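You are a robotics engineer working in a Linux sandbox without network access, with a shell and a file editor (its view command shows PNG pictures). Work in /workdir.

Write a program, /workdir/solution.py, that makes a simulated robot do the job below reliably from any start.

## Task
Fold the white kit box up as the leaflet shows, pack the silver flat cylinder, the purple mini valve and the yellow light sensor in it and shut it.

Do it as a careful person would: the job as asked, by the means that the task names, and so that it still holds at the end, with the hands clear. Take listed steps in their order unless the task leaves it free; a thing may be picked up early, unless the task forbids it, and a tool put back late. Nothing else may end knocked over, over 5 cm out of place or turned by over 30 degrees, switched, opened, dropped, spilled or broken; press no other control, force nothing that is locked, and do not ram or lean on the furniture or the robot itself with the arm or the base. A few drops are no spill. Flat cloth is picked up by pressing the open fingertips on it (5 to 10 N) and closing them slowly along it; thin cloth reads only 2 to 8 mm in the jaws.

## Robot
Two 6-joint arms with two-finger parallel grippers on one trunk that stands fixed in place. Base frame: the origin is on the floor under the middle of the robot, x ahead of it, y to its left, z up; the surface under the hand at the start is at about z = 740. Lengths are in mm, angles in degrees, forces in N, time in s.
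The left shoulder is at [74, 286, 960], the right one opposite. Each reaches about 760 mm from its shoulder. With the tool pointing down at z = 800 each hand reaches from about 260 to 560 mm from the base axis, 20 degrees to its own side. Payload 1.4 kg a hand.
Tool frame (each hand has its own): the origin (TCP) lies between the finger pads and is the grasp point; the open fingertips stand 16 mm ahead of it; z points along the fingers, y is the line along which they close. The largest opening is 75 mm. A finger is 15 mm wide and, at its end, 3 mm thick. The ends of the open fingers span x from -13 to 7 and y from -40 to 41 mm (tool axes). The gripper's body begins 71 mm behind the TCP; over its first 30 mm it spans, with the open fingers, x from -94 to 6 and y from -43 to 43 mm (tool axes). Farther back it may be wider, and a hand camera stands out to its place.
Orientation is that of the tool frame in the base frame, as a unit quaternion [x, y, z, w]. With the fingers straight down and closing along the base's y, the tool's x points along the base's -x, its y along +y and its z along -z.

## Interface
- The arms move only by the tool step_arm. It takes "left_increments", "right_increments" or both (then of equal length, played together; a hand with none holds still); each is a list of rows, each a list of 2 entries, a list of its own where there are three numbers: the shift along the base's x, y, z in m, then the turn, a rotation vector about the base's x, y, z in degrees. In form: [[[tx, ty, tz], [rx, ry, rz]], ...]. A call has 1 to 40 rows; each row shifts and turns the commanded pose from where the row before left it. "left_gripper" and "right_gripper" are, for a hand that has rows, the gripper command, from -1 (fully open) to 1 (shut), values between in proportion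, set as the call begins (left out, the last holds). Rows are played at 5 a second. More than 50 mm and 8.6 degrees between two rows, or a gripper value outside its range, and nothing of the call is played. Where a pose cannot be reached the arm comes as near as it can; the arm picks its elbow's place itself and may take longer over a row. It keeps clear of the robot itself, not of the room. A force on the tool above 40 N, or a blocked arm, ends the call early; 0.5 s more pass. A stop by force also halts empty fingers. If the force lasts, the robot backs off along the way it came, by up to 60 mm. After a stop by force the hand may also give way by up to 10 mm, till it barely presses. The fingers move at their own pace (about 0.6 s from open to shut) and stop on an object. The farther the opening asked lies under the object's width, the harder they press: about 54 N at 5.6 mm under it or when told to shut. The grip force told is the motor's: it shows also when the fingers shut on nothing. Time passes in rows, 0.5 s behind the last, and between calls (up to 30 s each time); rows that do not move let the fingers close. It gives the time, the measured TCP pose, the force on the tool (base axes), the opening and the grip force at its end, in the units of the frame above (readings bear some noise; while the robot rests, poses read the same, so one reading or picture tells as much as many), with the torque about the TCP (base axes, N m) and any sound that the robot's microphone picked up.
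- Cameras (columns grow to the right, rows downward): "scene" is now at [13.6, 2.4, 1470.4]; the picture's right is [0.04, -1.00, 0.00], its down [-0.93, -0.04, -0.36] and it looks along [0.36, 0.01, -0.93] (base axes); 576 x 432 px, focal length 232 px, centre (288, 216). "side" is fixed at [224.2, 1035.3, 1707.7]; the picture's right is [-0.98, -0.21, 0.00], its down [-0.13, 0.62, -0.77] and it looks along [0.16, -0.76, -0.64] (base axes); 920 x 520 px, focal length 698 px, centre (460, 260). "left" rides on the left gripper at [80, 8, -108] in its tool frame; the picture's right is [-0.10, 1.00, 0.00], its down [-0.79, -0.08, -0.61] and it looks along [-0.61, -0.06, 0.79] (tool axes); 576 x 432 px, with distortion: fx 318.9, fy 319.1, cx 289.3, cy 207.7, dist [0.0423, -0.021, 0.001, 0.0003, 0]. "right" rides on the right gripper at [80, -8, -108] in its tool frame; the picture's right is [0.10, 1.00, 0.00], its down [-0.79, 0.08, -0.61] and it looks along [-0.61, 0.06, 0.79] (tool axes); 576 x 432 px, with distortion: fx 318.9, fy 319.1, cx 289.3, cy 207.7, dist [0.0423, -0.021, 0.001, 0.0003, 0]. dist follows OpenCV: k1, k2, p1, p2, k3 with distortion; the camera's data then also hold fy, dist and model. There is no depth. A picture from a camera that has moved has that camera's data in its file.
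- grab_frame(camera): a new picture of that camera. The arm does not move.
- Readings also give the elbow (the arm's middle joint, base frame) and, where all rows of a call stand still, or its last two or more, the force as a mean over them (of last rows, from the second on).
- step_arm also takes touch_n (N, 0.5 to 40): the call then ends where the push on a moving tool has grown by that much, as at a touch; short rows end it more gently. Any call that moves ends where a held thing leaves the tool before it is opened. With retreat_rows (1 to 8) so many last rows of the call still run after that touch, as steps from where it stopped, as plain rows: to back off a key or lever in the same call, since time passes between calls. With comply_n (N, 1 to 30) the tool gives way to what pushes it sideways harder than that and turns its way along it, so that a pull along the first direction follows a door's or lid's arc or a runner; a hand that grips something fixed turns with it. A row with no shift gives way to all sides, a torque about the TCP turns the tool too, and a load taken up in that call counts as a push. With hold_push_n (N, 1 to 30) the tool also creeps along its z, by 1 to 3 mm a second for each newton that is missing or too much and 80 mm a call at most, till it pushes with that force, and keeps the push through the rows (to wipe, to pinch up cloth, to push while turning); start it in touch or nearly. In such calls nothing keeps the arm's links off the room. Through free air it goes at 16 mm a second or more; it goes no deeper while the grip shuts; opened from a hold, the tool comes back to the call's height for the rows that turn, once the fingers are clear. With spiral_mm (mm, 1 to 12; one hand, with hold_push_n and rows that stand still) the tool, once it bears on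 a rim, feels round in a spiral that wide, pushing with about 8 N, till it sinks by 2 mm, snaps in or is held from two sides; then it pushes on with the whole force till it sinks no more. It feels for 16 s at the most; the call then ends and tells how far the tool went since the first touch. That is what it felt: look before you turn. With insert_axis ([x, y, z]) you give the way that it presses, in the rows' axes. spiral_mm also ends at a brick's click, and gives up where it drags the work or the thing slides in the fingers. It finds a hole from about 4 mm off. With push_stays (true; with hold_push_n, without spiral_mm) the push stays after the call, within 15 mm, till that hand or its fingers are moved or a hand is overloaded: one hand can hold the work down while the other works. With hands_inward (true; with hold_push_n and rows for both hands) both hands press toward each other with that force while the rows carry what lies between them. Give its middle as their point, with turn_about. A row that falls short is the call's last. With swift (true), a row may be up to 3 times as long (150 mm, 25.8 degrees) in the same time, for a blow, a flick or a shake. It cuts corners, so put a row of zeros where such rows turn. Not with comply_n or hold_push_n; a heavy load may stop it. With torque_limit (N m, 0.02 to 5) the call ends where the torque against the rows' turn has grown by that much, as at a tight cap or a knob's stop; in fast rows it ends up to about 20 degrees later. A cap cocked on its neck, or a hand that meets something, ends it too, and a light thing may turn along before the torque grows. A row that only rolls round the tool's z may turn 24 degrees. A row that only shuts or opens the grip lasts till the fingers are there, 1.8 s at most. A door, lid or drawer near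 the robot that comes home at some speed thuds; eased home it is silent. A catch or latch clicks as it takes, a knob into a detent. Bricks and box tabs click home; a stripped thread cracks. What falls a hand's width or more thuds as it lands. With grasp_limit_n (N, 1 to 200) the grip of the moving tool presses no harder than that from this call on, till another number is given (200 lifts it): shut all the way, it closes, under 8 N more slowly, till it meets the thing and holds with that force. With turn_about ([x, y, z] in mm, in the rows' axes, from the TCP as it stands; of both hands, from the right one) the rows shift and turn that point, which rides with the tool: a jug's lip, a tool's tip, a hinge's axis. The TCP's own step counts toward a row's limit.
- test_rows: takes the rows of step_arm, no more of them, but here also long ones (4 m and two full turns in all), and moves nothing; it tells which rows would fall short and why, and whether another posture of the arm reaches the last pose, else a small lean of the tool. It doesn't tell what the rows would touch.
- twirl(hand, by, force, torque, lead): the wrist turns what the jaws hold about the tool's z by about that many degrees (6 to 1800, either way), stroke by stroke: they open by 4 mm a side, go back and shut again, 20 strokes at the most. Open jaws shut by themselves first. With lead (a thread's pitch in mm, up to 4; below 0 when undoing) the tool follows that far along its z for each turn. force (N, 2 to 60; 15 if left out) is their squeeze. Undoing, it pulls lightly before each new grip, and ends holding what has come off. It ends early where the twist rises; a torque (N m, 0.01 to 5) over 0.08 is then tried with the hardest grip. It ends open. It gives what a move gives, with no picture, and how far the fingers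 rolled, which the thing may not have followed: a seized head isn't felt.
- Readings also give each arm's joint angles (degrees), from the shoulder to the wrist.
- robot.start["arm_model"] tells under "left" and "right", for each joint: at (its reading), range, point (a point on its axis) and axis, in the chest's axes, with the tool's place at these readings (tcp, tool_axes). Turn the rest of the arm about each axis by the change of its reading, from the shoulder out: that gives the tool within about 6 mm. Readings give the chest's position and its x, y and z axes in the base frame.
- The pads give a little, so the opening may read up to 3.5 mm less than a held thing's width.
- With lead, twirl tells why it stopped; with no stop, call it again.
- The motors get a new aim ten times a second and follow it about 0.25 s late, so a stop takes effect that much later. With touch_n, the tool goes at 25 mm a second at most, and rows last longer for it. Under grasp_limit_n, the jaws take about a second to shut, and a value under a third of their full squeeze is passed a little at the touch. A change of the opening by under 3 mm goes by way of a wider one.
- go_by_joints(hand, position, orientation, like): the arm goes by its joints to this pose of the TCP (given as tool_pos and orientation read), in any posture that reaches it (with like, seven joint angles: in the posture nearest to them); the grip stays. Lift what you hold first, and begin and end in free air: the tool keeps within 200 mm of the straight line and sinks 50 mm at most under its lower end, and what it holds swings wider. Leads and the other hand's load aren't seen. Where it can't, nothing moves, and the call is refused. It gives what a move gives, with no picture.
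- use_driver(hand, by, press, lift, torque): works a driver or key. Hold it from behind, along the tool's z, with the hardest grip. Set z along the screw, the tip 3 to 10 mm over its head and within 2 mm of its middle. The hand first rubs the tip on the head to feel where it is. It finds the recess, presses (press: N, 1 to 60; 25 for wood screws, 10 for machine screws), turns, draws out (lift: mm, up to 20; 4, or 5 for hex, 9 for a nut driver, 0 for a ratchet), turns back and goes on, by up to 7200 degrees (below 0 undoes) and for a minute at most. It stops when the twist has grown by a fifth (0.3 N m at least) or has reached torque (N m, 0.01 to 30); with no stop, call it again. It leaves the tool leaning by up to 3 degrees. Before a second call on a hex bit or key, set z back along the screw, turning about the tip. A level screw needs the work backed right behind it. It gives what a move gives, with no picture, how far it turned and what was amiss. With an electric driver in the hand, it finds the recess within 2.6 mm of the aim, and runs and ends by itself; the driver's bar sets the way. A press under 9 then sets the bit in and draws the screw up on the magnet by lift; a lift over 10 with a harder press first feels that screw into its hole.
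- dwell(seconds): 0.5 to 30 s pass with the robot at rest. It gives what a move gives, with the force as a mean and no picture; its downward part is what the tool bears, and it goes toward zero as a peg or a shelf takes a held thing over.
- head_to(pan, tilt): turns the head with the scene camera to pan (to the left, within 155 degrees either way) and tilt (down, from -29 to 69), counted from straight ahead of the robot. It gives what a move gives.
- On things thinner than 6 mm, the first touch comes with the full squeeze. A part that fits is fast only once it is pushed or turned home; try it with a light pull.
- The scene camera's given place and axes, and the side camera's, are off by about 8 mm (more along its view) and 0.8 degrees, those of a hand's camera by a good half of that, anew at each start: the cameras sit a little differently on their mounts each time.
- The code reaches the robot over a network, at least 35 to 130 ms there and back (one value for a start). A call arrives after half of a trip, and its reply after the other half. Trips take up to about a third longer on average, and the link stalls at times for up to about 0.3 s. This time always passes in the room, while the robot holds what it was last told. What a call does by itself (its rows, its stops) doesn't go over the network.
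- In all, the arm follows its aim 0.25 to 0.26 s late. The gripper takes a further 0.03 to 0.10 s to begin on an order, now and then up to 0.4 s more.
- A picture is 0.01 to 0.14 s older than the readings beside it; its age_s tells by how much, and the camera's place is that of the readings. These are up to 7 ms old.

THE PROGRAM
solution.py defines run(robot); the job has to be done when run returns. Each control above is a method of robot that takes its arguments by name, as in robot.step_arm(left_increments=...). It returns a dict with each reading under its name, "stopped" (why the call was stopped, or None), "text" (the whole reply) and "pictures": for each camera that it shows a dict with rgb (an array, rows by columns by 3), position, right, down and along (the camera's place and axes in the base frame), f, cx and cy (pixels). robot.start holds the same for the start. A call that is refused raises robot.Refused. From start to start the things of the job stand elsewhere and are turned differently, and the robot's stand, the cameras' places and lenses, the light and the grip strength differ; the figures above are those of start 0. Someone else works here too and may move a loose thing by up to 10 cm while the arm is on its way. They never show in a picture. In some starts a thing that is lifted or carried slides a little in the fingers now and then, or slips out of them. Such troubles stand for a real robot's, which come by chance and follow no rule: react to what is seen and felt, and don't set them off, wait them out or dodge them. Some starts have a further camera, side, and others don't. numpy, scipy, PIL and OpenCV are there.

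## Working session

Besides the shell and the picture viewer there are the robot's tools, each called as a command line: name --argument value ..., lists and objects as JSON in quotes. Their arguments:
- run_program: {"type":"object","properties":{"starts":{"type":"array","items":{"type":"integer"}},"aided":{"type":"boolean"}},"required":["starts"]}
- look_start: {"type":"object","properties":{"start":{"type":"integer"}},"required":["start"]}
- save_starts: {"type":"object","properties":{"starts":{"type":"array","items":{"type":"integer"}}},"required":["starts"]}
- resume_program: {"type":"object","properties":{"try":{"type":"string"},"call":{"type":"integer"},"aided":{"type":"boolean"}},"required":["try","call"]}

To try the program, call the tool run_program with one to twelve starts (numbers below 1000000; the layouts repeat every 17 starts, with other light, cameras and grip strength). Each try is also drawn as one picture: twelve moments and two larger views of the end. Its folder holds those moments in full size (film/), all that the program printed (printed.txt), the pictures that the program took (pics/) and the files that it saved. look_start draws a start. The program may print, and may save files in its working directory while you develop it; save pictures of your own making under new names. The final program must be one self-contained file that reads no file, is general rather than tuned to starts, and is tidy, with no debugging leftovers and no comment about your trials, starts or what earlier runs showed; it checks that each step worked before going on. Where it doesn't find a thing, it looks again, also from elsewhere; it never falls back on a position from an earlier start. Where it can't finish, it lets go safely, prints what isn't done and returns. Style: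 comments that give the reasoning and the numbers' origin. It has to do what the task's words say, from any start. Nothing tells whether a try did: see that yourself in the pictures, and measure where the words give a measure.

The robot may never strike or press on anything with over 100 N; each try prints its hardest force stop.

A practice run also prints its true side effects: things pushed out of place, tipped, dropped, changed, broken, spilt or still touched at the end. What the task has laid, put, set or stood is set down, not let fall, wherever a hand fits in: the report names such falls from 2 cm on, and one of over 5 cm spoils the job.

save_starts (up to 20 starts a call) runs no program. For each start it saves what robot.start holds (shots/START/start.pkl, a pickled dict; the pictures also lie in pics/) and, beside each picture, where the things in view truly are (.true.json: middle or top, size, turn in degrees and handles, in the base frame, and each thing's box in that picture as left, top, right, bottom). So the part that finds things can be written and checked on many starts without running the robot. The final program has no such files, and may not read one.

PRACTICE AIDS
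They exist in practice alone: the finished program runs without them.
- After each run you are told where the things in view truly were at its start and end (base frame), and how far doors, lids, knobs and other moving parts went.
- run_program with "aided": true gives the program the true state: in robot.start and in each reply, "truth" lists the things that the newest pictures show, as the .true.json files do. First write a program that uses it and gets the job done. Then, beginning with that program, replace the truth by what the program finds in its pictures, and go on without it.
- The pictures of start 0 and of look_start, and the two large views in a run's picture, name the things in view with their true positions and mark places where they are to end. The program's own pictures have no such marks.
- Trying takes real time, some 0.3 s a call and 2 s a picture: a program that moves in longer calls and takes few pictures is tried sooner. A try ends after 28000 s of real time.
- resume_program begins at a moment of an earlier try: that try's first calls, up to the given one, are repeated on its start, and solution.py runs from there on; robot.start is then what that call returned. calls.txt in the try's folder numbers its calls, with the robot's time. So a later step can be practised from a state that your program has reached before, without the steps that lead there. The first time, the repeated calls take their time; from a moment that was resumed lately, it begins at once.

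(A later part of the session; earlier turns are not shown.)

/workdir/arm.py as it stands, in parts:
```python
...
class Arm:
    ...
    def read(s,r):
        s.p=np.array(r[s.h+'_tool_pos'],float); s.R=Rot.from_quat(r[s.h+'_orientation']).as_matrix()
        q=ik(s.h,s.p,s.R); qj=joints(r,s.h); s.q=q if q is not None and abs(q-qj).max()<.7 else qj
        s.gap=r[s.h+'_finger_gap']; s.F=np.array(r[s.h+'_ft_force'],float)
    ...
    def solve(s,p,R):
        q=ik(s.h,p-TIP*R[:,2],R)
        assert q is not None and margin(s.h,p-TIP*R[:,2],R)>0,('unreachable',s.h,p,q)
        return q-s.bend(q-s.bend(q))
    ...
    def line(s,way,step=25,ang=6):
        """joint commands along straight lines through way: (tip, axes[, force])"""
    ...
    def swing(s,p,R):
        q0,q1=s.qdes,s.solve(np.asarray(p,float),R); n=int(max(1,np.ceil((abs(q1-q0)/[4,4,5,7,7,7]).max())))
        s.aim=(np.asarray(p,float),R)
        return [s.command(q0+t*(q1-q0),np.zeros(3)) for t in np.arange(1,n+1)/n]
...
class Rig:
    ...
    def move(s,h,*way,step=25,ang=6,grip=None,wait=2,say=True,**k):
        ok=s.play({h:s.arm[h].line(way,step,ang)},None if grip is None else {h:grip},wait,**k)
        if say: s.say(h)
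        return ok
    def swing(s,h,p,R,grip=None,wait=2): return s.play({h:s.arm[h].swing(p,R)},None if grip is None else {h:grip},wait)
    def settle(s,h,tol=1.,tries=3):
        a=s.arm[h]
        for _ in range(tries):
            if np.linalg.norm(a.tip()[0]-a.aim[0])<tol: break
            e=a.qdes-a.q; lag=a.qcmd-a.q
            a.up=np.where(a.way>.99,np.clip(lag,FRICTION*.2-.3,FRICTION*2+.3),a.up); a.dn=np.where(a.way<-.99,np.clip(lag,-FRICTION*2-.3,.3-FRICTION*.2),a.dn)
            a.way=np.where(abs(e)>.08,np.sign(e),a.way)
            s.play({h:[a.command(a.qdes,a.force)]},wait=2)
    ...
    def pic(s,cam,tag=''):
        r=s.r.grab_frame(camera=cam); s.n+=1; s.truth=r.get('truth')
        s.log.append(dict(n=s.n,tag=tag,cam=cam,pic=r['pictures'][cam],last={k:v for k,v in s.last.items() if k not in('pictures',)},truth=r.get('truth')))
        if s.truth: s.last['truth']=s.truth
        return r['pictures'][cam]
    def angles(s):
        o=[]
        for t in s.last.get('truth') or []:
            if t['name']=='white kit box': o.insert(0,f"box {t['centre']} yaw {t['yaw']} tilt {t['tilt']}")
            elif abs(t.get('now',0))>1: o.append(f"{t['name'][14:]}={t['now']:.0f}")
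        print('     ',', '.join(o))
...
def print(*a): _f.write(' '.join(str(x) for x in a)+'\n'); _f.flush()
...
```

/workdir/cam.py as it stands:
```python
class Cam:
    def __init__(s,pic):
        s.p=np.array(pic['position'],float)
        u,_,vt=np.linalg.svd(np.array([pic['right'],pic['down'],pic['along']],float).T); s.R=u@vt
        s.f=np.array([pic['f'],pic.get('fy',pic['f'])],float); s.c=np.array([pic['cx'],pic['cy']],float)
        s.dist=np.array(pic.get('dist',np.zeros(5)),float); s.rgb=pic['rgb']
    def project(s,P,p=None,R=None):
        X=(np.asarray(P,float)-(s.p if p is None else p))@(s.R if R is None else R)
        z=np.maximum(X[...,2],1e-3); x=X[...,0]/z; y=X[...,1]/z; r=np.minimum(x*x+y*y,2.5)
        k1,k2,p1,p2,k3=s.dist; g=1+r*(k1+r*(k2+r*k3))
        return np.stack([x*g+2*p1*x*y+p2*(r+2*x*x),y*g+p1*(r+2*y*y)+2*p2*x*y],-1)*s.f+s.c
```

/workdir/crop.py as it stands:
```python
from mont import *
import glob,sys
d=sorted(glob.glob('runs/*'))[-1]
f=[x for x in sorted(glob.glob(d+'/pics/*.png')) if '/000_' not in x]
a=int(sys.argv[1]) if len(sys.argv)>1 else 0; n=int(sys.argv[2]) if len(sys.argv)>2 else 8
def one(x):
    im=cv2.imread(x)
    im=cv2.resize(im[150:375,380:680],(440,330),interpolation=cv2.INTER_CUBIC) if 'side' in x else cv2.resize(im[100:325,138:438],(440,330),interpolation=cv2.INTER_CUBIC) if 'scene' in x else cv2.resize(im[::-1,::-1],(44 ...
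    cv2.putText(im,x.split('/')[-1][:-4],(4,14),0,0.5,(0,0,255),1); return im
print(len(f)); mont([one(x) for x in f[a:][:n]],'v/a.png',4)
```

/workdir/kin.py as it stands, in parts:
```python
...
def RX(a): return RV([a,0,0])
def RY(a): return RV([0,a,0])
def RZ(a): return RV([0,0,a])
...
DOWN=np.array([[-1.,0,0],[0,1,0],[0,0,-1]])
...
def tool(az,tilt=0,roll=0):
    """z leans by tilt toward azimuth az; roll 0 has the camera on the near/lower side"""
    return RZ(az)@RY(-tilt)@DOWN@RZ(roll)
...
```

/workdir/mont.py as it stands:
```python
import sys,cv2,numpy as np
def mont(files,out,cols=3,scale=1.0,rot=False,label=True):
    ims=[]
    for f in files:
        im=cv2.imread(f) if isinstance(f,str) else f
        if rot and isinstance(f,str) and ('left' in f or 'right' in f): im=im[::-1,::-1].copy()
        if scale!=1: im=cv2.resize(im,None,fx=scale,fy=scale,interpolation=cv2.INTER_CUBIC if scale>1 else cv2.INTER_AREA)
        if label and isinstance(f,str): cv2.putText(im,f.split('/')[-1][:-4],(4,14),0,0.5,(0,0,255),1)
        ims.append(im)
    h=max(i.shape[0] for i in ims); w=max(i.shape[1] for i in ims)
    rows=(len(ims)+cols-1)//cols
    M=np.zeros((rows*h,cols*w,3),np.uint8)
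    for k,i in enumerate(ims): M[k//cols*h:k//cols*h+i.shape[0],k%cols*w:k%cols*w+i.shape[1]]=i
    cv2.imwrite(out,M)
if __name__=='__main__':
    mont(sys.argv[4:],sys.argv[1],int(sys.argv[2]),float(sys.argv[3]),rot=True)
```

View /workdir/v/a.png

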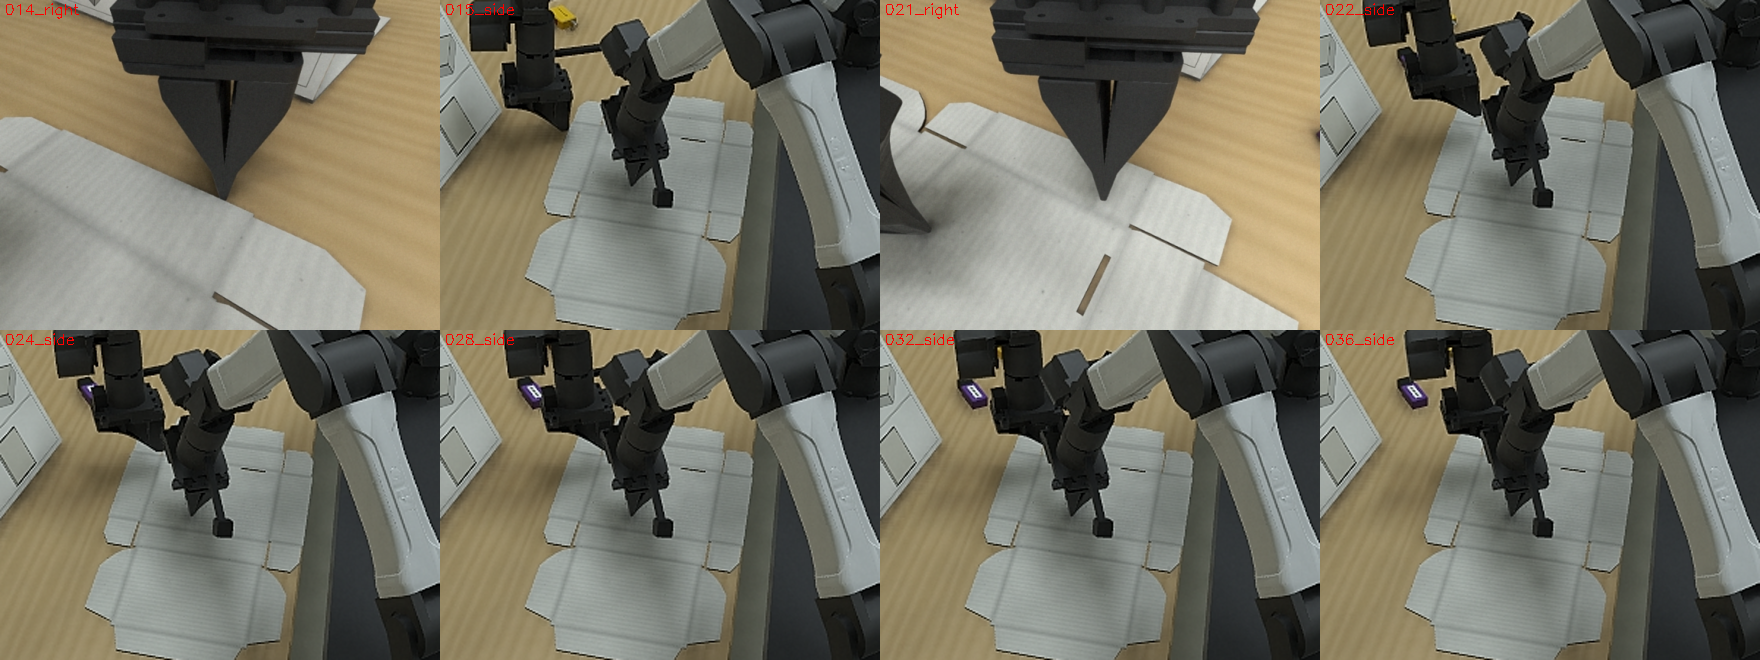

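```bash
cd /workdir; cat > e.py <<'E'
def main(b):
    b.swing('left',[300,200,900],tool(0))
    y=-121; hx=427.7
    R0=tool(90,0,0)
    def pinch(th,uin=-20,f=15,gap=None):
        A=np.array([hx+uin,y,743.]); t=np.radians(th)
        B=np.array([hx+48.5*np.cos(t)+2*np.sin(t),y,741.5+48.5*np.sin(t)-2*np.cos(t)])
        d=B-A; a=np.degrees(np.arctan2(d[2],d[0])); e=d/np.linalg.norm(d)
        if gap: d=e*gap
        return (A+d/2,RY(-a)@R0,[0,0,-f]),np.linalg.norm(d)
    p,R,_=pinch(0,gap=75)[0]
    b.swing('right',p+[0,0,60],R); b.move('right',(p+[0,0,10],R)); b.settle('right')
    b.move('right',(p,R),(p,R,[0,0,-15]),step=5)
    b.pic('right')
    b.move('right',pinch(0)[0],grip=1,grasp_limit_n=8,wait=8); b.angles()
    b.pic('side')
    for th in (5,10,20,30,45,60):
        w,g=pinch(th); print('want gap',g)
        b.move('right',w,ang=2,step=3); b.angles()
        if th in(10,30,60): b.pic('right'); b.pic('side')
    b.move('right',w,grip=-1,wait=4); b.angles()
    b.move('right',(w[0]+[0,0,60],w[1])); b.angles()
E
cat kin.py arm.py e.py > solution.py
```

```text
(no output)
```

run_program --starts '[0]' --aided true

```text
start 0: the program ran to its end; ended at 32 s after 24 calls; force stops 0; side effects: none; picture: runs/009_start0/film.png
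truly, at the start (base frame, mm): white kit box middle [336.0, -121.0, 741.0], turned -1.0 degrees; silver flat cylinder middle [525.0, 406.0, 749.0], turned 67.0 degrees; white kit box inside top [336.0, -119.0, 743.0], turned -1.0 degrees; purple mini valve middle [571.0, -339.0, 749.0], turned -53.0 degrees; yellow light sensor middle [548.0, -484.0, 749.0], turned 134.0 degrees; white kit box left lid wing middle [234.0, 90.0, 741.0], turned to 0.0 degrees (shut 90.0, open 0.0); white kit box left back ear middle [223.0, -14.0, 741.0], turned to 0.0 degrees (shut 90.0, open 0.0); white kit box lid middle [340.0, 85.0, 741.0], turned to 0.0 degrees (shut 90.0, open 0.0); white kit box back wall middle [338.0, -15.0, 741.0], turned to -0.0 degrees (shut 90.0, open 0.0); white kit box lid flap middle [341.0, 181.0, 741.0], turned to 0.0 degrees (shut 90.0, open 0.0); white kit box left side middle [221.0, -119.0, 741.0], turned to 0.0 degrees (shut 90.0, open 0.0); white kit box right lid wing middle [445.0, 87.0, 741.0], turned to 0.0 degrees (shut 90.0, open 0.0); white kit box right back ear middle [453.0, -17.0, 741.0], turned to 0.0 degrees (shut 90.0, open 0.0); white kit box right side middle [452.0, -123.0, 741.0], turned to 0.0 degrees (shut 90.0, open 0.0); white kit box left front ear middle [219.0, -227.0, 741.0], turned to -0.0 degrees (shut 90.0, open 0.0); white kit box inner wall middle [334.0, -281.0, 741.0], turned to 0.0 degrees (shut 90.0, open 0.0)
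truly, at the end (base frame, mm): white kit box middle [325.0, -122.0, 741.0], turned -2.0 degrees; silver flat cylinder middle [525.0, 406.0, 749.0], turned 67.0 degrees; white kit box inside top [325.0, -121.0, 743.0], turned -2.0 degrees; purple mini valve middle [571.0, -339.0, 749.0], turned -53.0 degrees; yellow light sensor middle [548.0, -484.0, 749.0], turned 134.0 degrees; white kit box right side middle [441.0, -127.0, 742.0], turned to 0.3 degrees (shut 90.0, open 0.0); white kit box right back ear middle [445.0, -22.0, 742.0], turned to 0.3 degrees (shut 90.0, open 0.0); white kit box right front ear middle [436.0, -235.0, 742.0], turned to 0.3 degrees (shut 90.0, open 0.0); white kit box back wall middle [330.0, -17.0, 742.0], turned to 0.0 degrees (shut 90.0, open 0.0); white kit box front wall middle [321.0, -228.0, 742.0], turned to 0.0 degrees (shut 90.0, open 0.0); white kit box lid flap middle [338.0, 180.0, 741.0], turned to -0.0 degrees (shut 90.0, open 0.0); white kit box wall top middle [320.0, -255.0, 742.0], turned to -0.0 degrees (shut 90.0, open 0.0); white kit box inner wall middle [318.0, -282.0, 742.0], turned to -0.0 degrees (shut 90.0, open 0.0); white kit box lid middle [334.0, 84.0, 742.0], turned to -0.0 degrees (shut 90.0, open 0.0); white kit box left lid wing middle [228.0, 91.0, 742.0], turned to 0.0 degrees (shut 90.0, open 0.0); white kit box right lid wing middle [439.0, 82.0, 742.0], turned to 0.1 degrees (shut 90.0, open 0.0)
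truly, parts that move: white kit box left lid wing turns from 90 (shut) to 0 (open) degrees: 0 at the start, 0 to 0 on the way, 0 at the end; white kit box left back ear turns from 90 (shut) to 0 (open) degrees: 0 at the start, 0 to 0 on the way, 0 at the end; white kit box lid turns from 90 (shut) to 0 (open) degrees: 0 at the start, -0.1 to 0 on the way, -0 at the end; white kit box back wall turns from 90 (shut) to 0 (open) degrees: -0 at the start, -0 to 0.1 on the way, 0 at the end; white kit box lid flap turns from 90 (shut) to 0 (open) degrees: 0 at the start, 0 to 0 on the way, -0 at the end; white kit box left side turns from 90 (shut) to 0 (open) degrees: 0 at the start, 0 to 0 on the way, 0 at the end; white kit box right lid wing turns from 90 (shut) to 0 (open) degrees: 0 at the start, 0 to 0.1 on the way, 0.1 at the end; white kit box right back ear turns from 90 (shut) to 0 (open) degrees: 0 at the start, 0 to 0.3 on the way, 0.3 at the end
```

```bash
cd /workdir; cut -c1-170 $(./last)/log.txt; python3 crop.py
```

```text
3 r tip [ 435.9 -121.   750.4] err [-9.2 -0.  -0.7] [-0.7  1.7  0.4] F [-1.7 -0.4  3.5] gap 74.9
7 r tip [ 446.1 -119.4  743.7] err [0.9 1.6 2.6] [ 0.5 -0.3 -0.8] F [-5.5 -2.7 18.8] gap 74.6
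9 r tip [ 450.7 -118.5  743.6] err [8.8 2.5 2.4] [ 1.  -2.  -0.7] F [ 5.4  3.1 12.8] gap 51.1
      box [340.0, -121.0, 741.0] yaw 0.0 tilt 0
want gap 68.49369446406412
11 r tip [ 449.8 -117.2  745. ] err [7.8 3.8 1.6] [ 2.3 -0.7 -0.5] F [ 6.6  2.7 12.9] gap 51.0
      box [340.0, -121.0, 741.0] yaw 0.0 tilt 0, right side=3
want gap 68.29027699258931
12 r tip [ 449.5 -116.8  746.8] err [7.7 4.2 1.3] [ 2.  -0.5 -0.5] F [ 6.   2.  12.2] gap 50.9
      box [340.0, -121.0, 741.0] yaw 0.0 tilt 0, right side=7
want gap 67.56285607241263
15 r tip [ 441.  -117.3  748.6] err [ 0.2  3.7 -1. ] [ 2.1  0.5 -0.4] F [ 3.9  1.9 13. ] gap 32.8
      box [341.0, -121.0, 741.0] yaw 0.0 tilt 0
want gap 66.41562644261151
16 r tip [ 428.3 -119.   746.7] err [-10.9   2.   -6.8] [ 1.7  2.8 -0.1] F [ 0.6 -0.1  9.1] gap 0.0
      box [345.0, -121.0, 741.0] yaw 0.0 tilt 0
want gap 63.939145302555474
19 r tip [ 426.3 -118.4  747.6] err [ -9.2   2.6 -11.1] [1.9 2.9 0.5] F [3.2 2.7 9.7] gap 0.0
      box [345.0, -121.0, 741.0] yaw 0.0 tilt 0
want gap 60.61992523957881
20 r tip [ 422.7 -118.6  747.8] err [ -8.    2.4 -14.9] [2.7 3.7 1.2] F [4.  1.3 8.4] gap 0.0
      box [344.0, -121.0, 741.0] yaw 0.0 tilt 0
23 r tip [ 445.6 -117.1  771.6] err [14.9  3.9  8.9] [ 2.1 -2.9  0.2] F [ 5.4  0.8 11.3] gap 73.9
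      box [342.0, -121.0, 741.0] yaw 0.0 tilt 0
24 r tip [ 432.8 -122.3  823.6] err [ 2.1 -1.3  0.8] [ 0.7 -0.  -0.1] F [ 0.7  0.  -4. ] gap 75.0
      box [325.0, -122.0, 741.0] yaw -2.0 tilt 0
8
```

View /workdir/v/a.png

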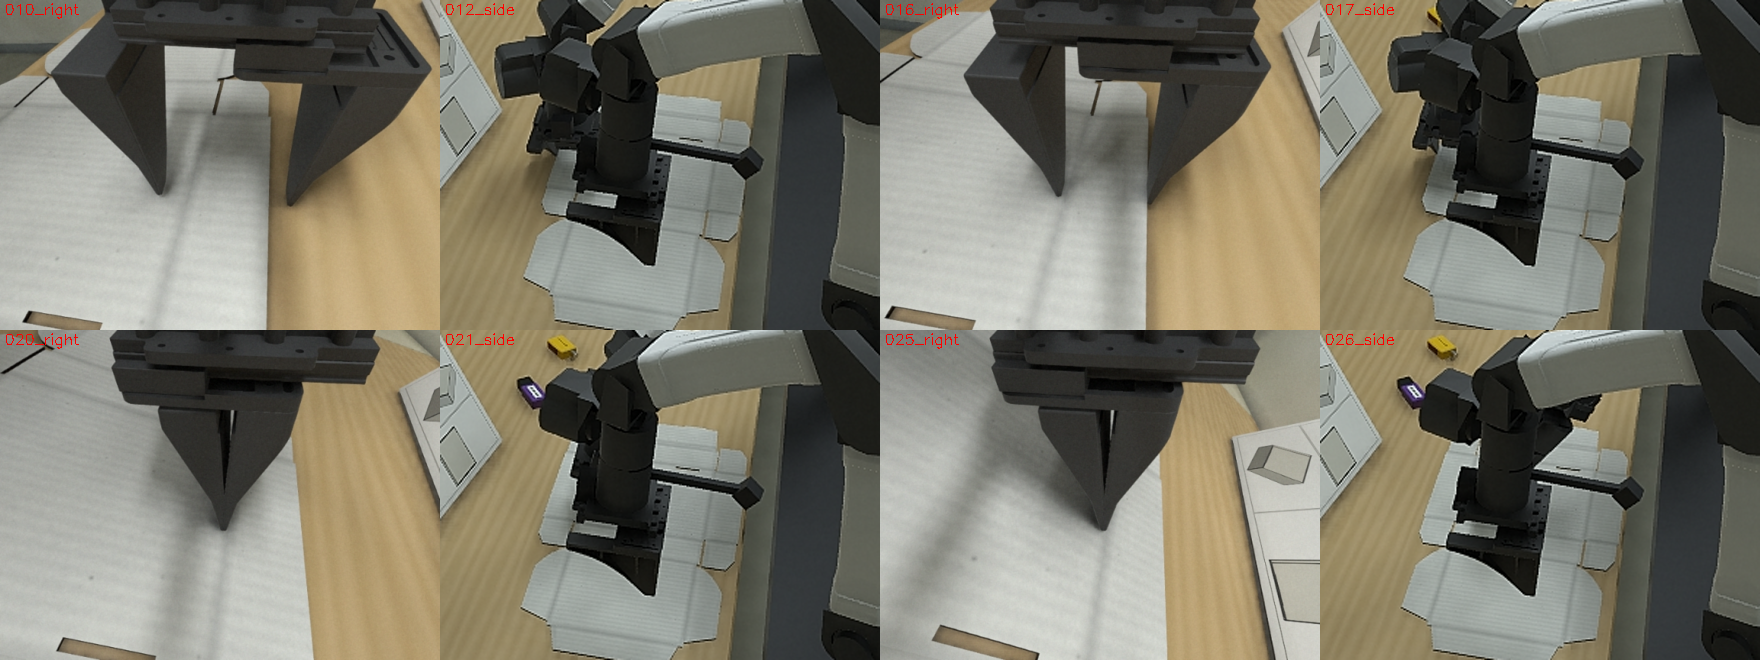

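```bash
cd /workdir; python3 - <<'E'
from kin import *
exec(open('cam.py').read())
from mont import mont
s=pickle.load(open('shots/0/start.pkl','rb'))
sc,si=Cam(s['pictures']['scene']),Cam(s['pictures']['side'])
def ray(c,x): d=c.R@np.r_[(np.array(x)-c.c)/c.f,1]; return c.p,d/np.linalg.norm(d)
def tri(*rs):
    A=sum(np.eye(3)-np.outer(d,d) for p,d in rs); return np.linalg.solve(A,sum((np.eye(3)-np.outer(d,d))@p for p,d in rs))
b=tri(ray(sc,(97,344)),ray(si,(774,497))); print('back left',b)
def onz(c,x,z): p,d=ray(c,x); return p+d*(z-p[2])/d[2]
print(onz(si,(594,461),b[2]),onz(sc,(477,363),b[2]),onz(sc,(300,249),b[2]))
print('leaflet',tri(ray(sc,(241,28)),ray(si,(231,217))),tri(ray(sc,(376,49)),ray(si,(355,111))),onz(si,(325,348),740),onz(si,(422,227),740))
ims=[]
for i in range(17):
    s=pickle.load(open(f'shots/{i}/start.pkl','rb')); c=Cam(s['pictures']['side'])
    y,x=np.meshgrid(np.arange(600,-700,-4.),np.arange(950,50,-4.)); m=c.project(np.stack([x,y,0*x+740],-1)).astype(np.float32)
    im=cv2.remap(c.rgb[...,::-1].copy(),m[...,0],m[...,1],cv2.INTER_LINEAR)
    for X in (200,300,400,500,600,700,800): cv2.line(im,(0,(950-X)//4),(325,(950-X)//4),(0,0,255) if X%200 else (255,0,0))
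    cv2.putText(im,str(i),(4,14),0,.5,(0,255,255)); ims.append(im)
mont(ims,'v/a.png',6)
E
```

```text
back left [-82.9 437.7 866.2]
[160.  431.3 866.2] [ -88.1 -426.2  866.2] [155.8 -23.7 866.2]
leaflet [ 802.6  179.4 1015.1] [ 718.8 -224.3 1017.3] [663.9 195.1 740. ] [ 579.6 -213.5  740. ]
```

View /workdir/v/a.png

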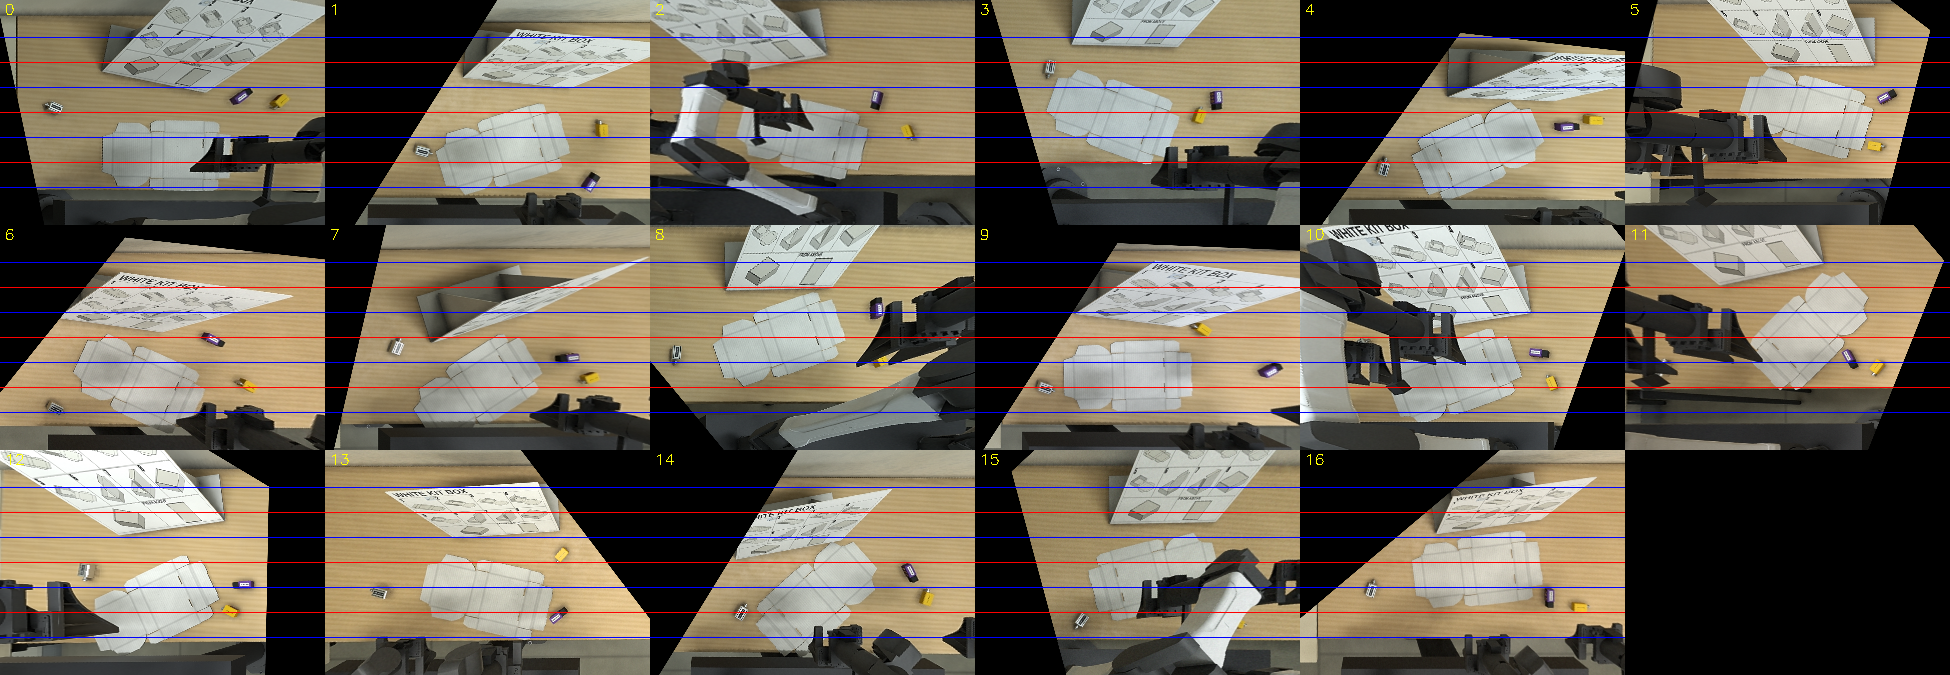

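```bash
cd /workdir
cat > e.py <<'E'
def boxpose(b):
    t={x['name']:x for x in b.last['truth']}['white kit box']; return np.array(t['centre'][:2]+[740.]),RZ(t['yaw'])
def main(b):
    b.swing('left',[250,330,950],tool(0)); b.pic('side')
    for lim,top,ang in ((5,20,7),(12,20,7),(20,30,7),(12,40,8)):
        c,Rb=boxpose(b)
        def pinch(a,gap,uin=-12,f=15):
            A=np.array([91.5+uin,0,3.]); e=RY(-a)@[1,0,0]
            return (c+Rb@(A+e*gap/2),Rb@RY(-a)@tool(90),[0,0,-f])
        p,R,_=pinch(-2.5,72,-18)
        b.swing('right',p+[0,0,60],R,grip=-.92); b.move('right',(p+[0,0,10],R),say=0); b.settle('right')
        b.move('right',(p,R),(p,R,[0,0,-15]),step=5)
        b.move('right',pinch(-2.5,60),grip=1,grasp_limit_n=lim,wait=6); b.angles()
        g=b.arm['right'].gap
        b.move('right',pinch(top,g,48.5-g),ang=ang,wait=0); b.angles()
        b.move('right',wait=1); b.angles()
        b.pic('right')
        b.move('right',wait=1); b.angles()
        b.move('right',(pinch(top,g,48.5-g)[0]+[10,0,15],pinch(top,g)[1]),grip=-1,grasp_limit_n=200); b.angles()
        b.move('right',(p+[0,0,60],R),say=0)
E
cat kin.py arm.py e.py > solution.py
```

```text
(no output)
```

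run_program --starts '[0]' --aided true

```text
start 0: the program ran to its end; ended at 77 s after 53 calls; force stops 0; side effects: none; picture: runs/010_start0/film.png
truly, at the start (base frame, mm): white kit box middle [336.0, -121.0, 741.0], turned -1.0 degrees; silver flat cylinder middle [525.0, 406.0, 749.0], turned 67.0 degrees; white kit box inside top [336.0, -119.0, 743.0], turned -1.0 degrees; purple mini valve middle [571.0, -339.0, 749.0], turned -53.0 degrees; yellow light sensor middle [548.0, -484.0, 749.0], turned 134.0 degrees; white kit box left lid wing middle [234.0, 90.0, 741.0], turned to 0.0 degrees (shut 90.0, open 0.0); white kit box left back ear middle [223.0, -14.0, 741.0], turned to 0.0 degrees (shut 90.0, open 0.0); white kit box lid middle [340.0, 85.0, 741.0], turned to 0.0 degrees (shut 90.0, open 0.0); white kit box back wall middle [338.0, -15.0, 741.0], turned to -0.0 degrees (shut 90.0, open 0.0); white kit box lid flap middle [341.0, 181.0, 741.0], turned to 0.0 degrees (shut 90.0, open 0.0); white kit box left side middle [221.0, -119.0, 741.0], turned to 0.0 degrees (shut 90.0, open 0.0); white kit box right lid wing middle [445.0, 87.0, 741.0], turned to 0.0 degrees (shut 90.0, open 0.0); white kit box right back ear middle [453.0, -17.0, 741.0], turned to 0.0 degrees (shut 90.0, open 0.0); white kit box right side middle [452.0, -123.0, 741.0], turned to 0.0 degrees (shut 90.0, open 0.0); white kit box left front ear middle [219.0, -227.0, 741.0], turned to -0.0 degrees (shut 90.0, open 0.0); white kit box inner wall middle [334.0, -281.0, 741.0], turned to 0.0 degrees (shut 90.0, open 0.0)
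truly, at the end (base frame, mm): white kit box middle [345.0, -124.0, 741.0], turned 1.0 degrees; silver flat cylinder middle [525.0, 406.0, 749.0], turned 67.0 degrees; white kit box inside top [345.0, -122.0, 743.0], turned 1.0 degrees; purple mini valve middle [571.0, -339.0, 749.0], turned -53.0 degrees; yellow light sensor middle [548.0, -484.0, 749.0], turned 134.0 degrees; white kit box right side middle [461.0, -122.0, 742.0], turned to 0.1 degrees (shut 90.0, open 0.0); white kit box right back ear middle [459.0, -17.0, 742.0], turned to 0.3 degrees (shut 90.0, open 0.0); white kit box right front ear middle [463.0, -229.0, 742.0], turned to 0.3 degrees (shut 90.0, open 0.0); white kit box back wall middle [344.0, -18.0, 742.0], turned to 0.0 degrees (shut 90.0, open 0.0); white kit box front wall middle [347.0, -230.0, 742.0], turned to 0.0 degrees (shut 90.0, open 0.0); white kit box wall top middle [348.0, -257.0, 742.0], turned to -0.0 degrees (shut 90.0, open 0.0); white kit box inner wall middle [348.0, -284.0, 742.0], turned to -0.0 degrees (shut 90.0, open 0.0); white kit box right lid wing middle [447.0, 87.0, 742.0], turned to 0.1 degrees (shut 90.0, open 0.0); white kit box left side middle [230.0, -126.0, 742.0], turned to 0.0 degrees (shut 90.0, open 0.0); white kit box lid middle [342.0, 82.0, 742.0], turned to -0.1 degrees (shut 90.0, open 0.0); white kit box left back ear middle [228.0, -21.0, 742.0], turned to 0.1 degrees (shut 90.0, open 0.0)
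truly, parts that move: white kit box left lid wing turns from 90 (shut) to 0 (open) degrees: 0 at the start, 0 to 0 on the way, 0 at the end; white kit box left back ear turns from 90 (shut) to 0 (open) degrees: 0 at the start, 0 to 0.1 on the way, 0.1 at the end; white kit box lid turns from 90 (shut) to 0 (open) degrees: 0 at the start, -0.1 to 0 on the way, -0.1 at the end; white kit box back wall turns from 90 (shut) to 0 (open) degrees: -0 at the start, -0 to 0.1 on the way, 0 at the end; white kit box lid flap turns from 90 (shut) to 0 (open) degrees: 0 at the start, 0 to 0 on the way, 0 at the end; white kit box left side turns from 90 (shut) to 0 (open) degrees: 0 at the start, 0 to 0 on the way, 0 at the end; white kit box right lid wing turns from 90 (shut) to 0 (open) degrees: 0 at the start, 0 to 0.1 on the way, 0.1 at the end; white kit box right back ear turns from 90 (shut) to 0 (open) degrees: 0 at the start, 0 to 0.3 on the way, 0.3 at the end
```

```bash
cd /workdir; cut -c1-170 $(./last)/log.txt; python3 crop.py 1 4
```

```text
7 r tip [ 446.3 -120.7  743.4] err [0.9 2.3 2. ] [ 0.5 -0.4  0.2] F [-4.8 -0.1 18. ] gap 71.8
8 r tip [ 451.4 -120.5  742.3] err [5.9 2.4 0.6] [ 0.4 -1.6  0.3] F [-3.   0.3 17.5] gap 59.5
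      box [338.0, -121.0, 741.0] yaw -1.0 tilt 0
9 r tip [ 440.1 -118.8  752.5] err [-4.3  4.1 -0.7] [1.9 1.8 0.7] F [ 2.2  1.2 14.8] gap 43.8
      box [338.0, -121.0, 741.0] yaw -1.0 tilt 0
10 r tip [ 436.7 -120.1  750.8] err [-7.8  2.7 -2.4] [1.7 1.9 0.1] F [ 1.6  1.4 14.2] gap 30.2
      box [340.0, -121.0, 741.0] yaw -1.0 tilt 0
12 r tip [ 430.3 -121.   748. ] err [-14.1   1.9  -5.2] [ 1.6  3.2 -0.1] F [-1.   1.  13.2] gap 10.6
      box [342.0, -121.0, 741.0] yaw 0.0 tilt 0
13 r tip [ 455.6 -120.5  769.1] err [1.2 2.4 1. ] [0.6 0.2 0.2] F [ 0.2  1.3 -3.5] gap 75.0
      box [336.0, -122.0, 741.0] yaw -1.0 tilt 0
20 r tip [ 446.6 -122.4  743.6] err [1.1 1.5 2.2] [ 0.4 -0.6  0. ] F [-3.1  0.2 17.5] gap 71.8
21 r tip [ 450.9 -122.1  742.7] err [5.4 1.8 1. ] [ 0.5 -1.3  0.3] F [-0.3  0.3 16.3] gap 50.2
      box [340.0, -122.0, 741.0] yaw -1.0 tilt 0
22 r tip [ 442.1 -121.7  751.5] err [-7.3  2.3 -0.1] [1.7 1.8 0.1] F [ 3.6  2.  12. ] gap 34.1
      box [341.0, -122.0, 741.0] yaw -1.0 tilt 0
23 r tip [ 437.9 -122.4  749.5] err [-11.5   1.6  -2. ] [ 1.7  2.6 -0.2] F [ 1.6  2.5 12.2] gap 20.9
      box [342.0, -122.0, 741.0] yaw 0.0 tilt 0
25 r tip [ 431.6 -123.2  746.4] err [-17.8   0.7  -5.1] [ 1.7  3.7 -0. ] F [-0.9  1.  11.9] gap 0.0
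      box [346.0, -122.0, 741.0] yaw 0.0 tilt 0
26 r tip [ 462.6 -121.1  769.4] err [3.2 2.9 2.8] [ 0.9 -0.5  0.1] F [-0.9 -0.2 -2.7] gap 74.6
      box [340.0, -122.0, 741.0] yaw -1.0 tilt 0
33 r tip [ 449.3 -123.4  743.3] err [-0.2  0.5  1.9] [ 0.3 -0.2  0. ] F [-5.  -2.1 17.7] gap 71.4
34 r tip [ 454.7 -122.6  742.7] err [5.3 1.3 1. ] [ 0.5 -1.2  0.1] F [-3.4 -1.8 17.5] gap 48.1
      box [343.0, -122.0, 741.0] yaw 0.0 tilt 0
35 r tip [ 443.1 -121.2  752.3] err [-9.6  2.8 -2.7] [1.7 2.5 0.4] F [ 1.5  0.5 11.2] gap 23.8
      box [344.0, -122.0, 741.0] yaw 0.0 tilt 0
36 r tip [ 439.1 -122.1  749.6] err [-13.6   1.9  -5.4] [1.8 3.2 0.3] F [ 0.4  0.7 10.9] gap 10.0
      box [346.0, -123.0, 741.0] yaw 0.0 tilt 0
38 r tip [ 436.1 -122.8  747. ] err [-16.6   1.2  -8. ] [1.7 4.  0.3] F [-0.8 -0.6 11.2] gap 0.0
      box [348.0, -123.0, 741.0] yaw 0.0 tilt 0
39 r tip [ 464.5 -123.6  772.7] err [1.8 0.4 2.7] [ 0.4 -0.4 -0.2] F [ 0.5  0.4 -4.9] gap 75.0
      box [340.0, -123.0, 742.0] yaw 0.0 tilt 0
46 r tip [ 449.6 -120.2  743.5] err [0.1 2.8 2.1] [ 0.6 -0.3 -0.2] F [-2.5  0.8 17.5] gap 71.6
47 r tip [ 454.2 -119.8  742.8] err [4.7 3.2 1.1] [ 0.9 -1.1  0.1] F [ 0.4  1.4 15.2] gap 49.9
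      box [343.0, -124.0, 741.0] yaw 1.0 tilt 0
48 r tip [ 438.2 -120.1  756.3] err [-11.    2.9  -2.7] [1.4 3.5 1.6] F [-0.4  0.6 14.8] gap 29.6
      box [344.0, -124.0, 741.0] yaw 1.0 tilt 0
49 r tip [ 434.7 -120.4  752.7] err [-14.6   2.6  -6.3] [1.3 4.2 1.8] F [-0.8  1.8 13.4] gap 15.4
      box [345.0, -124.0, 741.0] yaw 1.0 tilt 0
51 r tip [ 430.3 -121.3  748.1] err [-18.9   1.7 -11. ] [1.1 5.2 1.9] F [-1.7  1.1 10.5] gap 0.0
      box [346.0, -124.0, 741.0] yaw 1.0 tilt 0
52 r tip [ 461.6 -120.9  776.8] err [2.4 2.1 2.7] [ 0.9 -0.6  0. ] F [-0.7  0.1 -5.5] gap 75.0
      box [345.0, -124.0, 741.0] yaw 1.0 tilt 0
5
```

View /workdir/v/a.png

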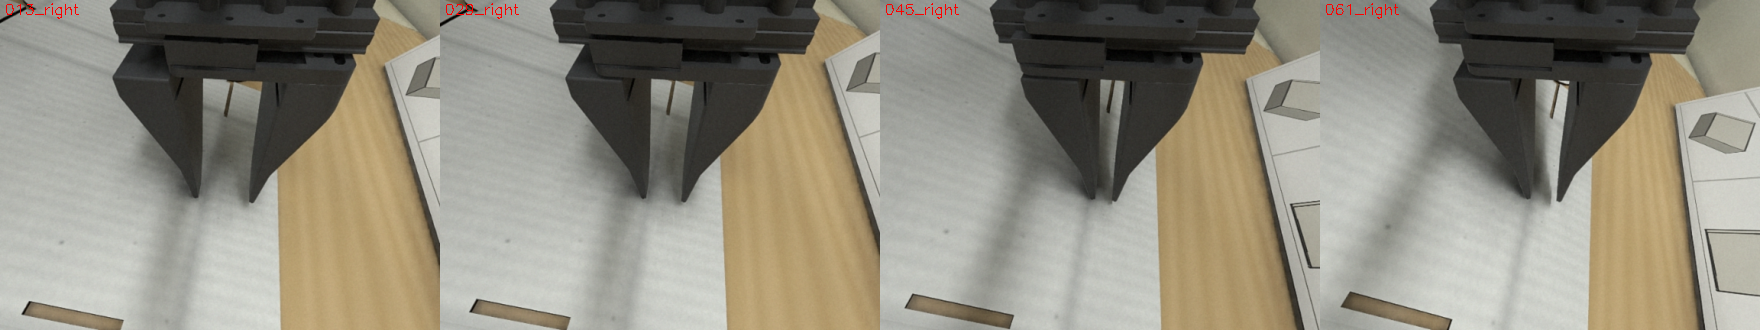

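```bash
cd /workdir; cat > e.py <<'E'
def boxpose(b):
    t={x['name']:x for x in b.last['truth']}['white kit box']; return np.array(t['centre'][:2]+[740.]),RZ(t['yaw'])
def main(b):
    RL=tool(-55,20); L=[336,-90]
    b.move('left',(L+[765],RL),grip=1,say=0); b.settle('left')
    b.move('left',(L+[742],RL),(L+[742],RL,[0,0,-18]),step=8)
    for tilt,fz in ((20,2),(40,2),(58,2),(45,8)):
        c,Rb=boxpose(b)
        R=Rb@RX(tilt)@DOWN   # z leans toward +y; lower finger is at +y_tool*? 
        low=-R[:,1] if R[2,1]>0 else R[:,1]
        def at(v,z,F=(0,0,0),gap=50): return (c+Rb@[0,v,z]-low*(gap/2+3),R,F)
        b.swing('right',at(-200,50)[0],R,grip=-.33); b.move('right',at(-197,8),say=0); b.settle('right')
        print('TILT',tilt)
        b.move('right',at(-197,-1,[0,0,-fz]),step=4)
        b.move('right',at(-184,-1,[0,1+fz*.7,-fz]),step=4); b.angles(); b.pic('right')
        b.move('right',at(-184,-1,[0,5+fz*.7,-fz]),step=4); b.angles()
        b.move('right',at(-184,-1,[0,9,-fz/2]),step=4); b.angles()
        for z in (3,7,12,20):
            b.move('right',at(-184,z,[0,7,0]),step=2); b.angles()
            if z==7: b.pic('right')
        b.move('right',at(-205,30),step=10,say=0); b.angles()
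E
cat kin.py arm.py e.py > solution.py
```

```text
(no output)
```

run_program --starts '[0]' --aided true

```text
start 0: the program ran to its end; ended at 87 s after 66 calls; force stops 0; side effects: kit box is still touched; picture: runs/011_start0/film.png
truly, at the start (base frame, mm): white kit box middle [336.0, -121.0, 741.0], turned -1.0 degrees; silver flat cylinder middle [525.0, 406.0, 749.0], turned 67.0 degrees; white kit box inside top [336.0, -119.0, 743.0], turned -1.0 degrees; purple mini valve middle [571.0, -339.0, 749.0], turned -53.0 degrees; yellow light sensor middle [548.0, -484.0, 749.0], turned 134.0 degrees; white kit box left lid wing middle [234.0, 90.0, 741.0], turned to 0.0 degrees (shut 90.0, open 0.0); white kit box left back ear middle [223.0, -14.0, 741.0], turned to 0.0 degrees (shut 90.0, open 0.0); white kit box lid middle [340.0, 85.0, 741.0], turned to 0.0 degrees (shut 90.0, open 0.0); white kit box back wall middle [338.0, -15.0, 741.0], turned to -0.0 degrees (shut 90.0, open 0.0); white kit box lid flap middle [341.0, 181.0, 741.0], turned to 0.0 degrees (shut 90.0, open 0.0); white kit box left side middle [221.0, -119.0, 741.0], turned to 0.0 degrees (shut 90.0, open 0.0); white kit box right lid wing middle [445.0, 87.0, 741.0], turned to 0.0 degrees (shut 90.0, open 0.0); white kit box right back ear middle [453.0, -17.0, 741.0], turned to 0.0 degrees (shut 90.0, open 0.0); white kit box right side middle [452.0, -123.0, 741.0], turned to 0.0 degrees (shut 90.0, open 0.0); white kit box left front ear middle [219.0, -227.0, 741.0], turned to -0.0 degrees (shut 90.0, open 0.0); white kit box inner wall middle [334.0, -281.0, 741.0], turned to 0.0 degrees (shut 90.0, open 0.0)
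truly, at the end (base frame, mm): white kit box middle [337.0, -121.0, 741.0], turned -1.0 degrees; silver flat cylinder middle [525.0, 406.0, 749.0], turned 67.0 degrees; white kit box inside top [337.0, -119.0, 743.0], turned -1.0 degrees; purple mini valve middle [571.0, -339.0, 749.0], turned -53.0 degrees; yellow light sensor middle [548.0, -484.0, 749.0], turned 134.0 degrees; white kit box back wall middle [338.0, -15.0, 741.0], turned to 0.1 degrees (shut 90.0, open 0.0); white kit box inner wall middle [334.0, -281.0, 742.0], turned to 0.5 degrees (shut 90.0, open 0.0); white kit box wall top middle [335.0, -254.0, 742.0], turned to 0.4 degrees (shut 90.0, open 0.0); white kit box front wall middle [335.0, -226.0, 741.0], turned to -0.0 degrees (shut 90.0, open 0.0); white kit box left side middle [221.0, -119.0, 742.0], turned to 0.1 degrees (shut 90.0, open 0.0); white kit box right side middle [452.0, -122.0, 742.0], turned to 0.1 degrees (shut 90.0, open 0.0); white kit box left back ear middle [223.0, -14.0, 742.0], turned to 0.1 degrees (shut 90.0, open 0.0); white kit box right back ear middle [454.0, -17.0, 742.0], turned to 0.1 degrees (shut 90.0, open 0.0); white kit box right front ear middle [451.0, -230.0, 742.0], turned to -0.0 degrees (shut 90.0, open 0.0); white kit box left front ear middle [220.0, -226.0, 742.0], turned to -0.0 degrees (shut 90.0, open 0.0); white kit box lid middle [340.0, 86.0, 742.0], turned to -0.1 degrees (shut 90.0, open 0.0)
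truly, parts that move: white kit box left lid wing turns from 90 (shut) to 0 (open) degrees: 0 at the start, 0 to 0 on the way, 0 at the end; white kit box left back ear turns from 90 (shut) to 0 (open) degrees: 0 at the start, 0 to 0.1 on the way, 0.1 at the end; white kit box lid turns from 90 (shut) to 0 (open) degrees: 0 at the start, -0.1 to 0 on the way, -0.1 at the end; white kit box back wall turns from 90 (shut) to 0 (open) degrees: -0 at the start, -0 to 0.1 on the way, 0.1 at the end; white kit box lid flap turns from 90 (shut) to 0 (open) degrees: 0 at the start, 0 to 0 on the way, 0 at the end; white kit box left side turns from 90 (shut) to 0 (open) degrees: 0 at the start, 0 to 0.1 on the way, 0.1 at the end; white kit box right lid wing turns from 90 (shut) to 0 (open) degrees: 0 at the start, 0 to 0 on the way, 0 at the end; white kit box right back ear turns from 90 (shut) to 0 (open) degrees: 0 at the start, 0 to 0.1 on the way, 0.1 at the end
```

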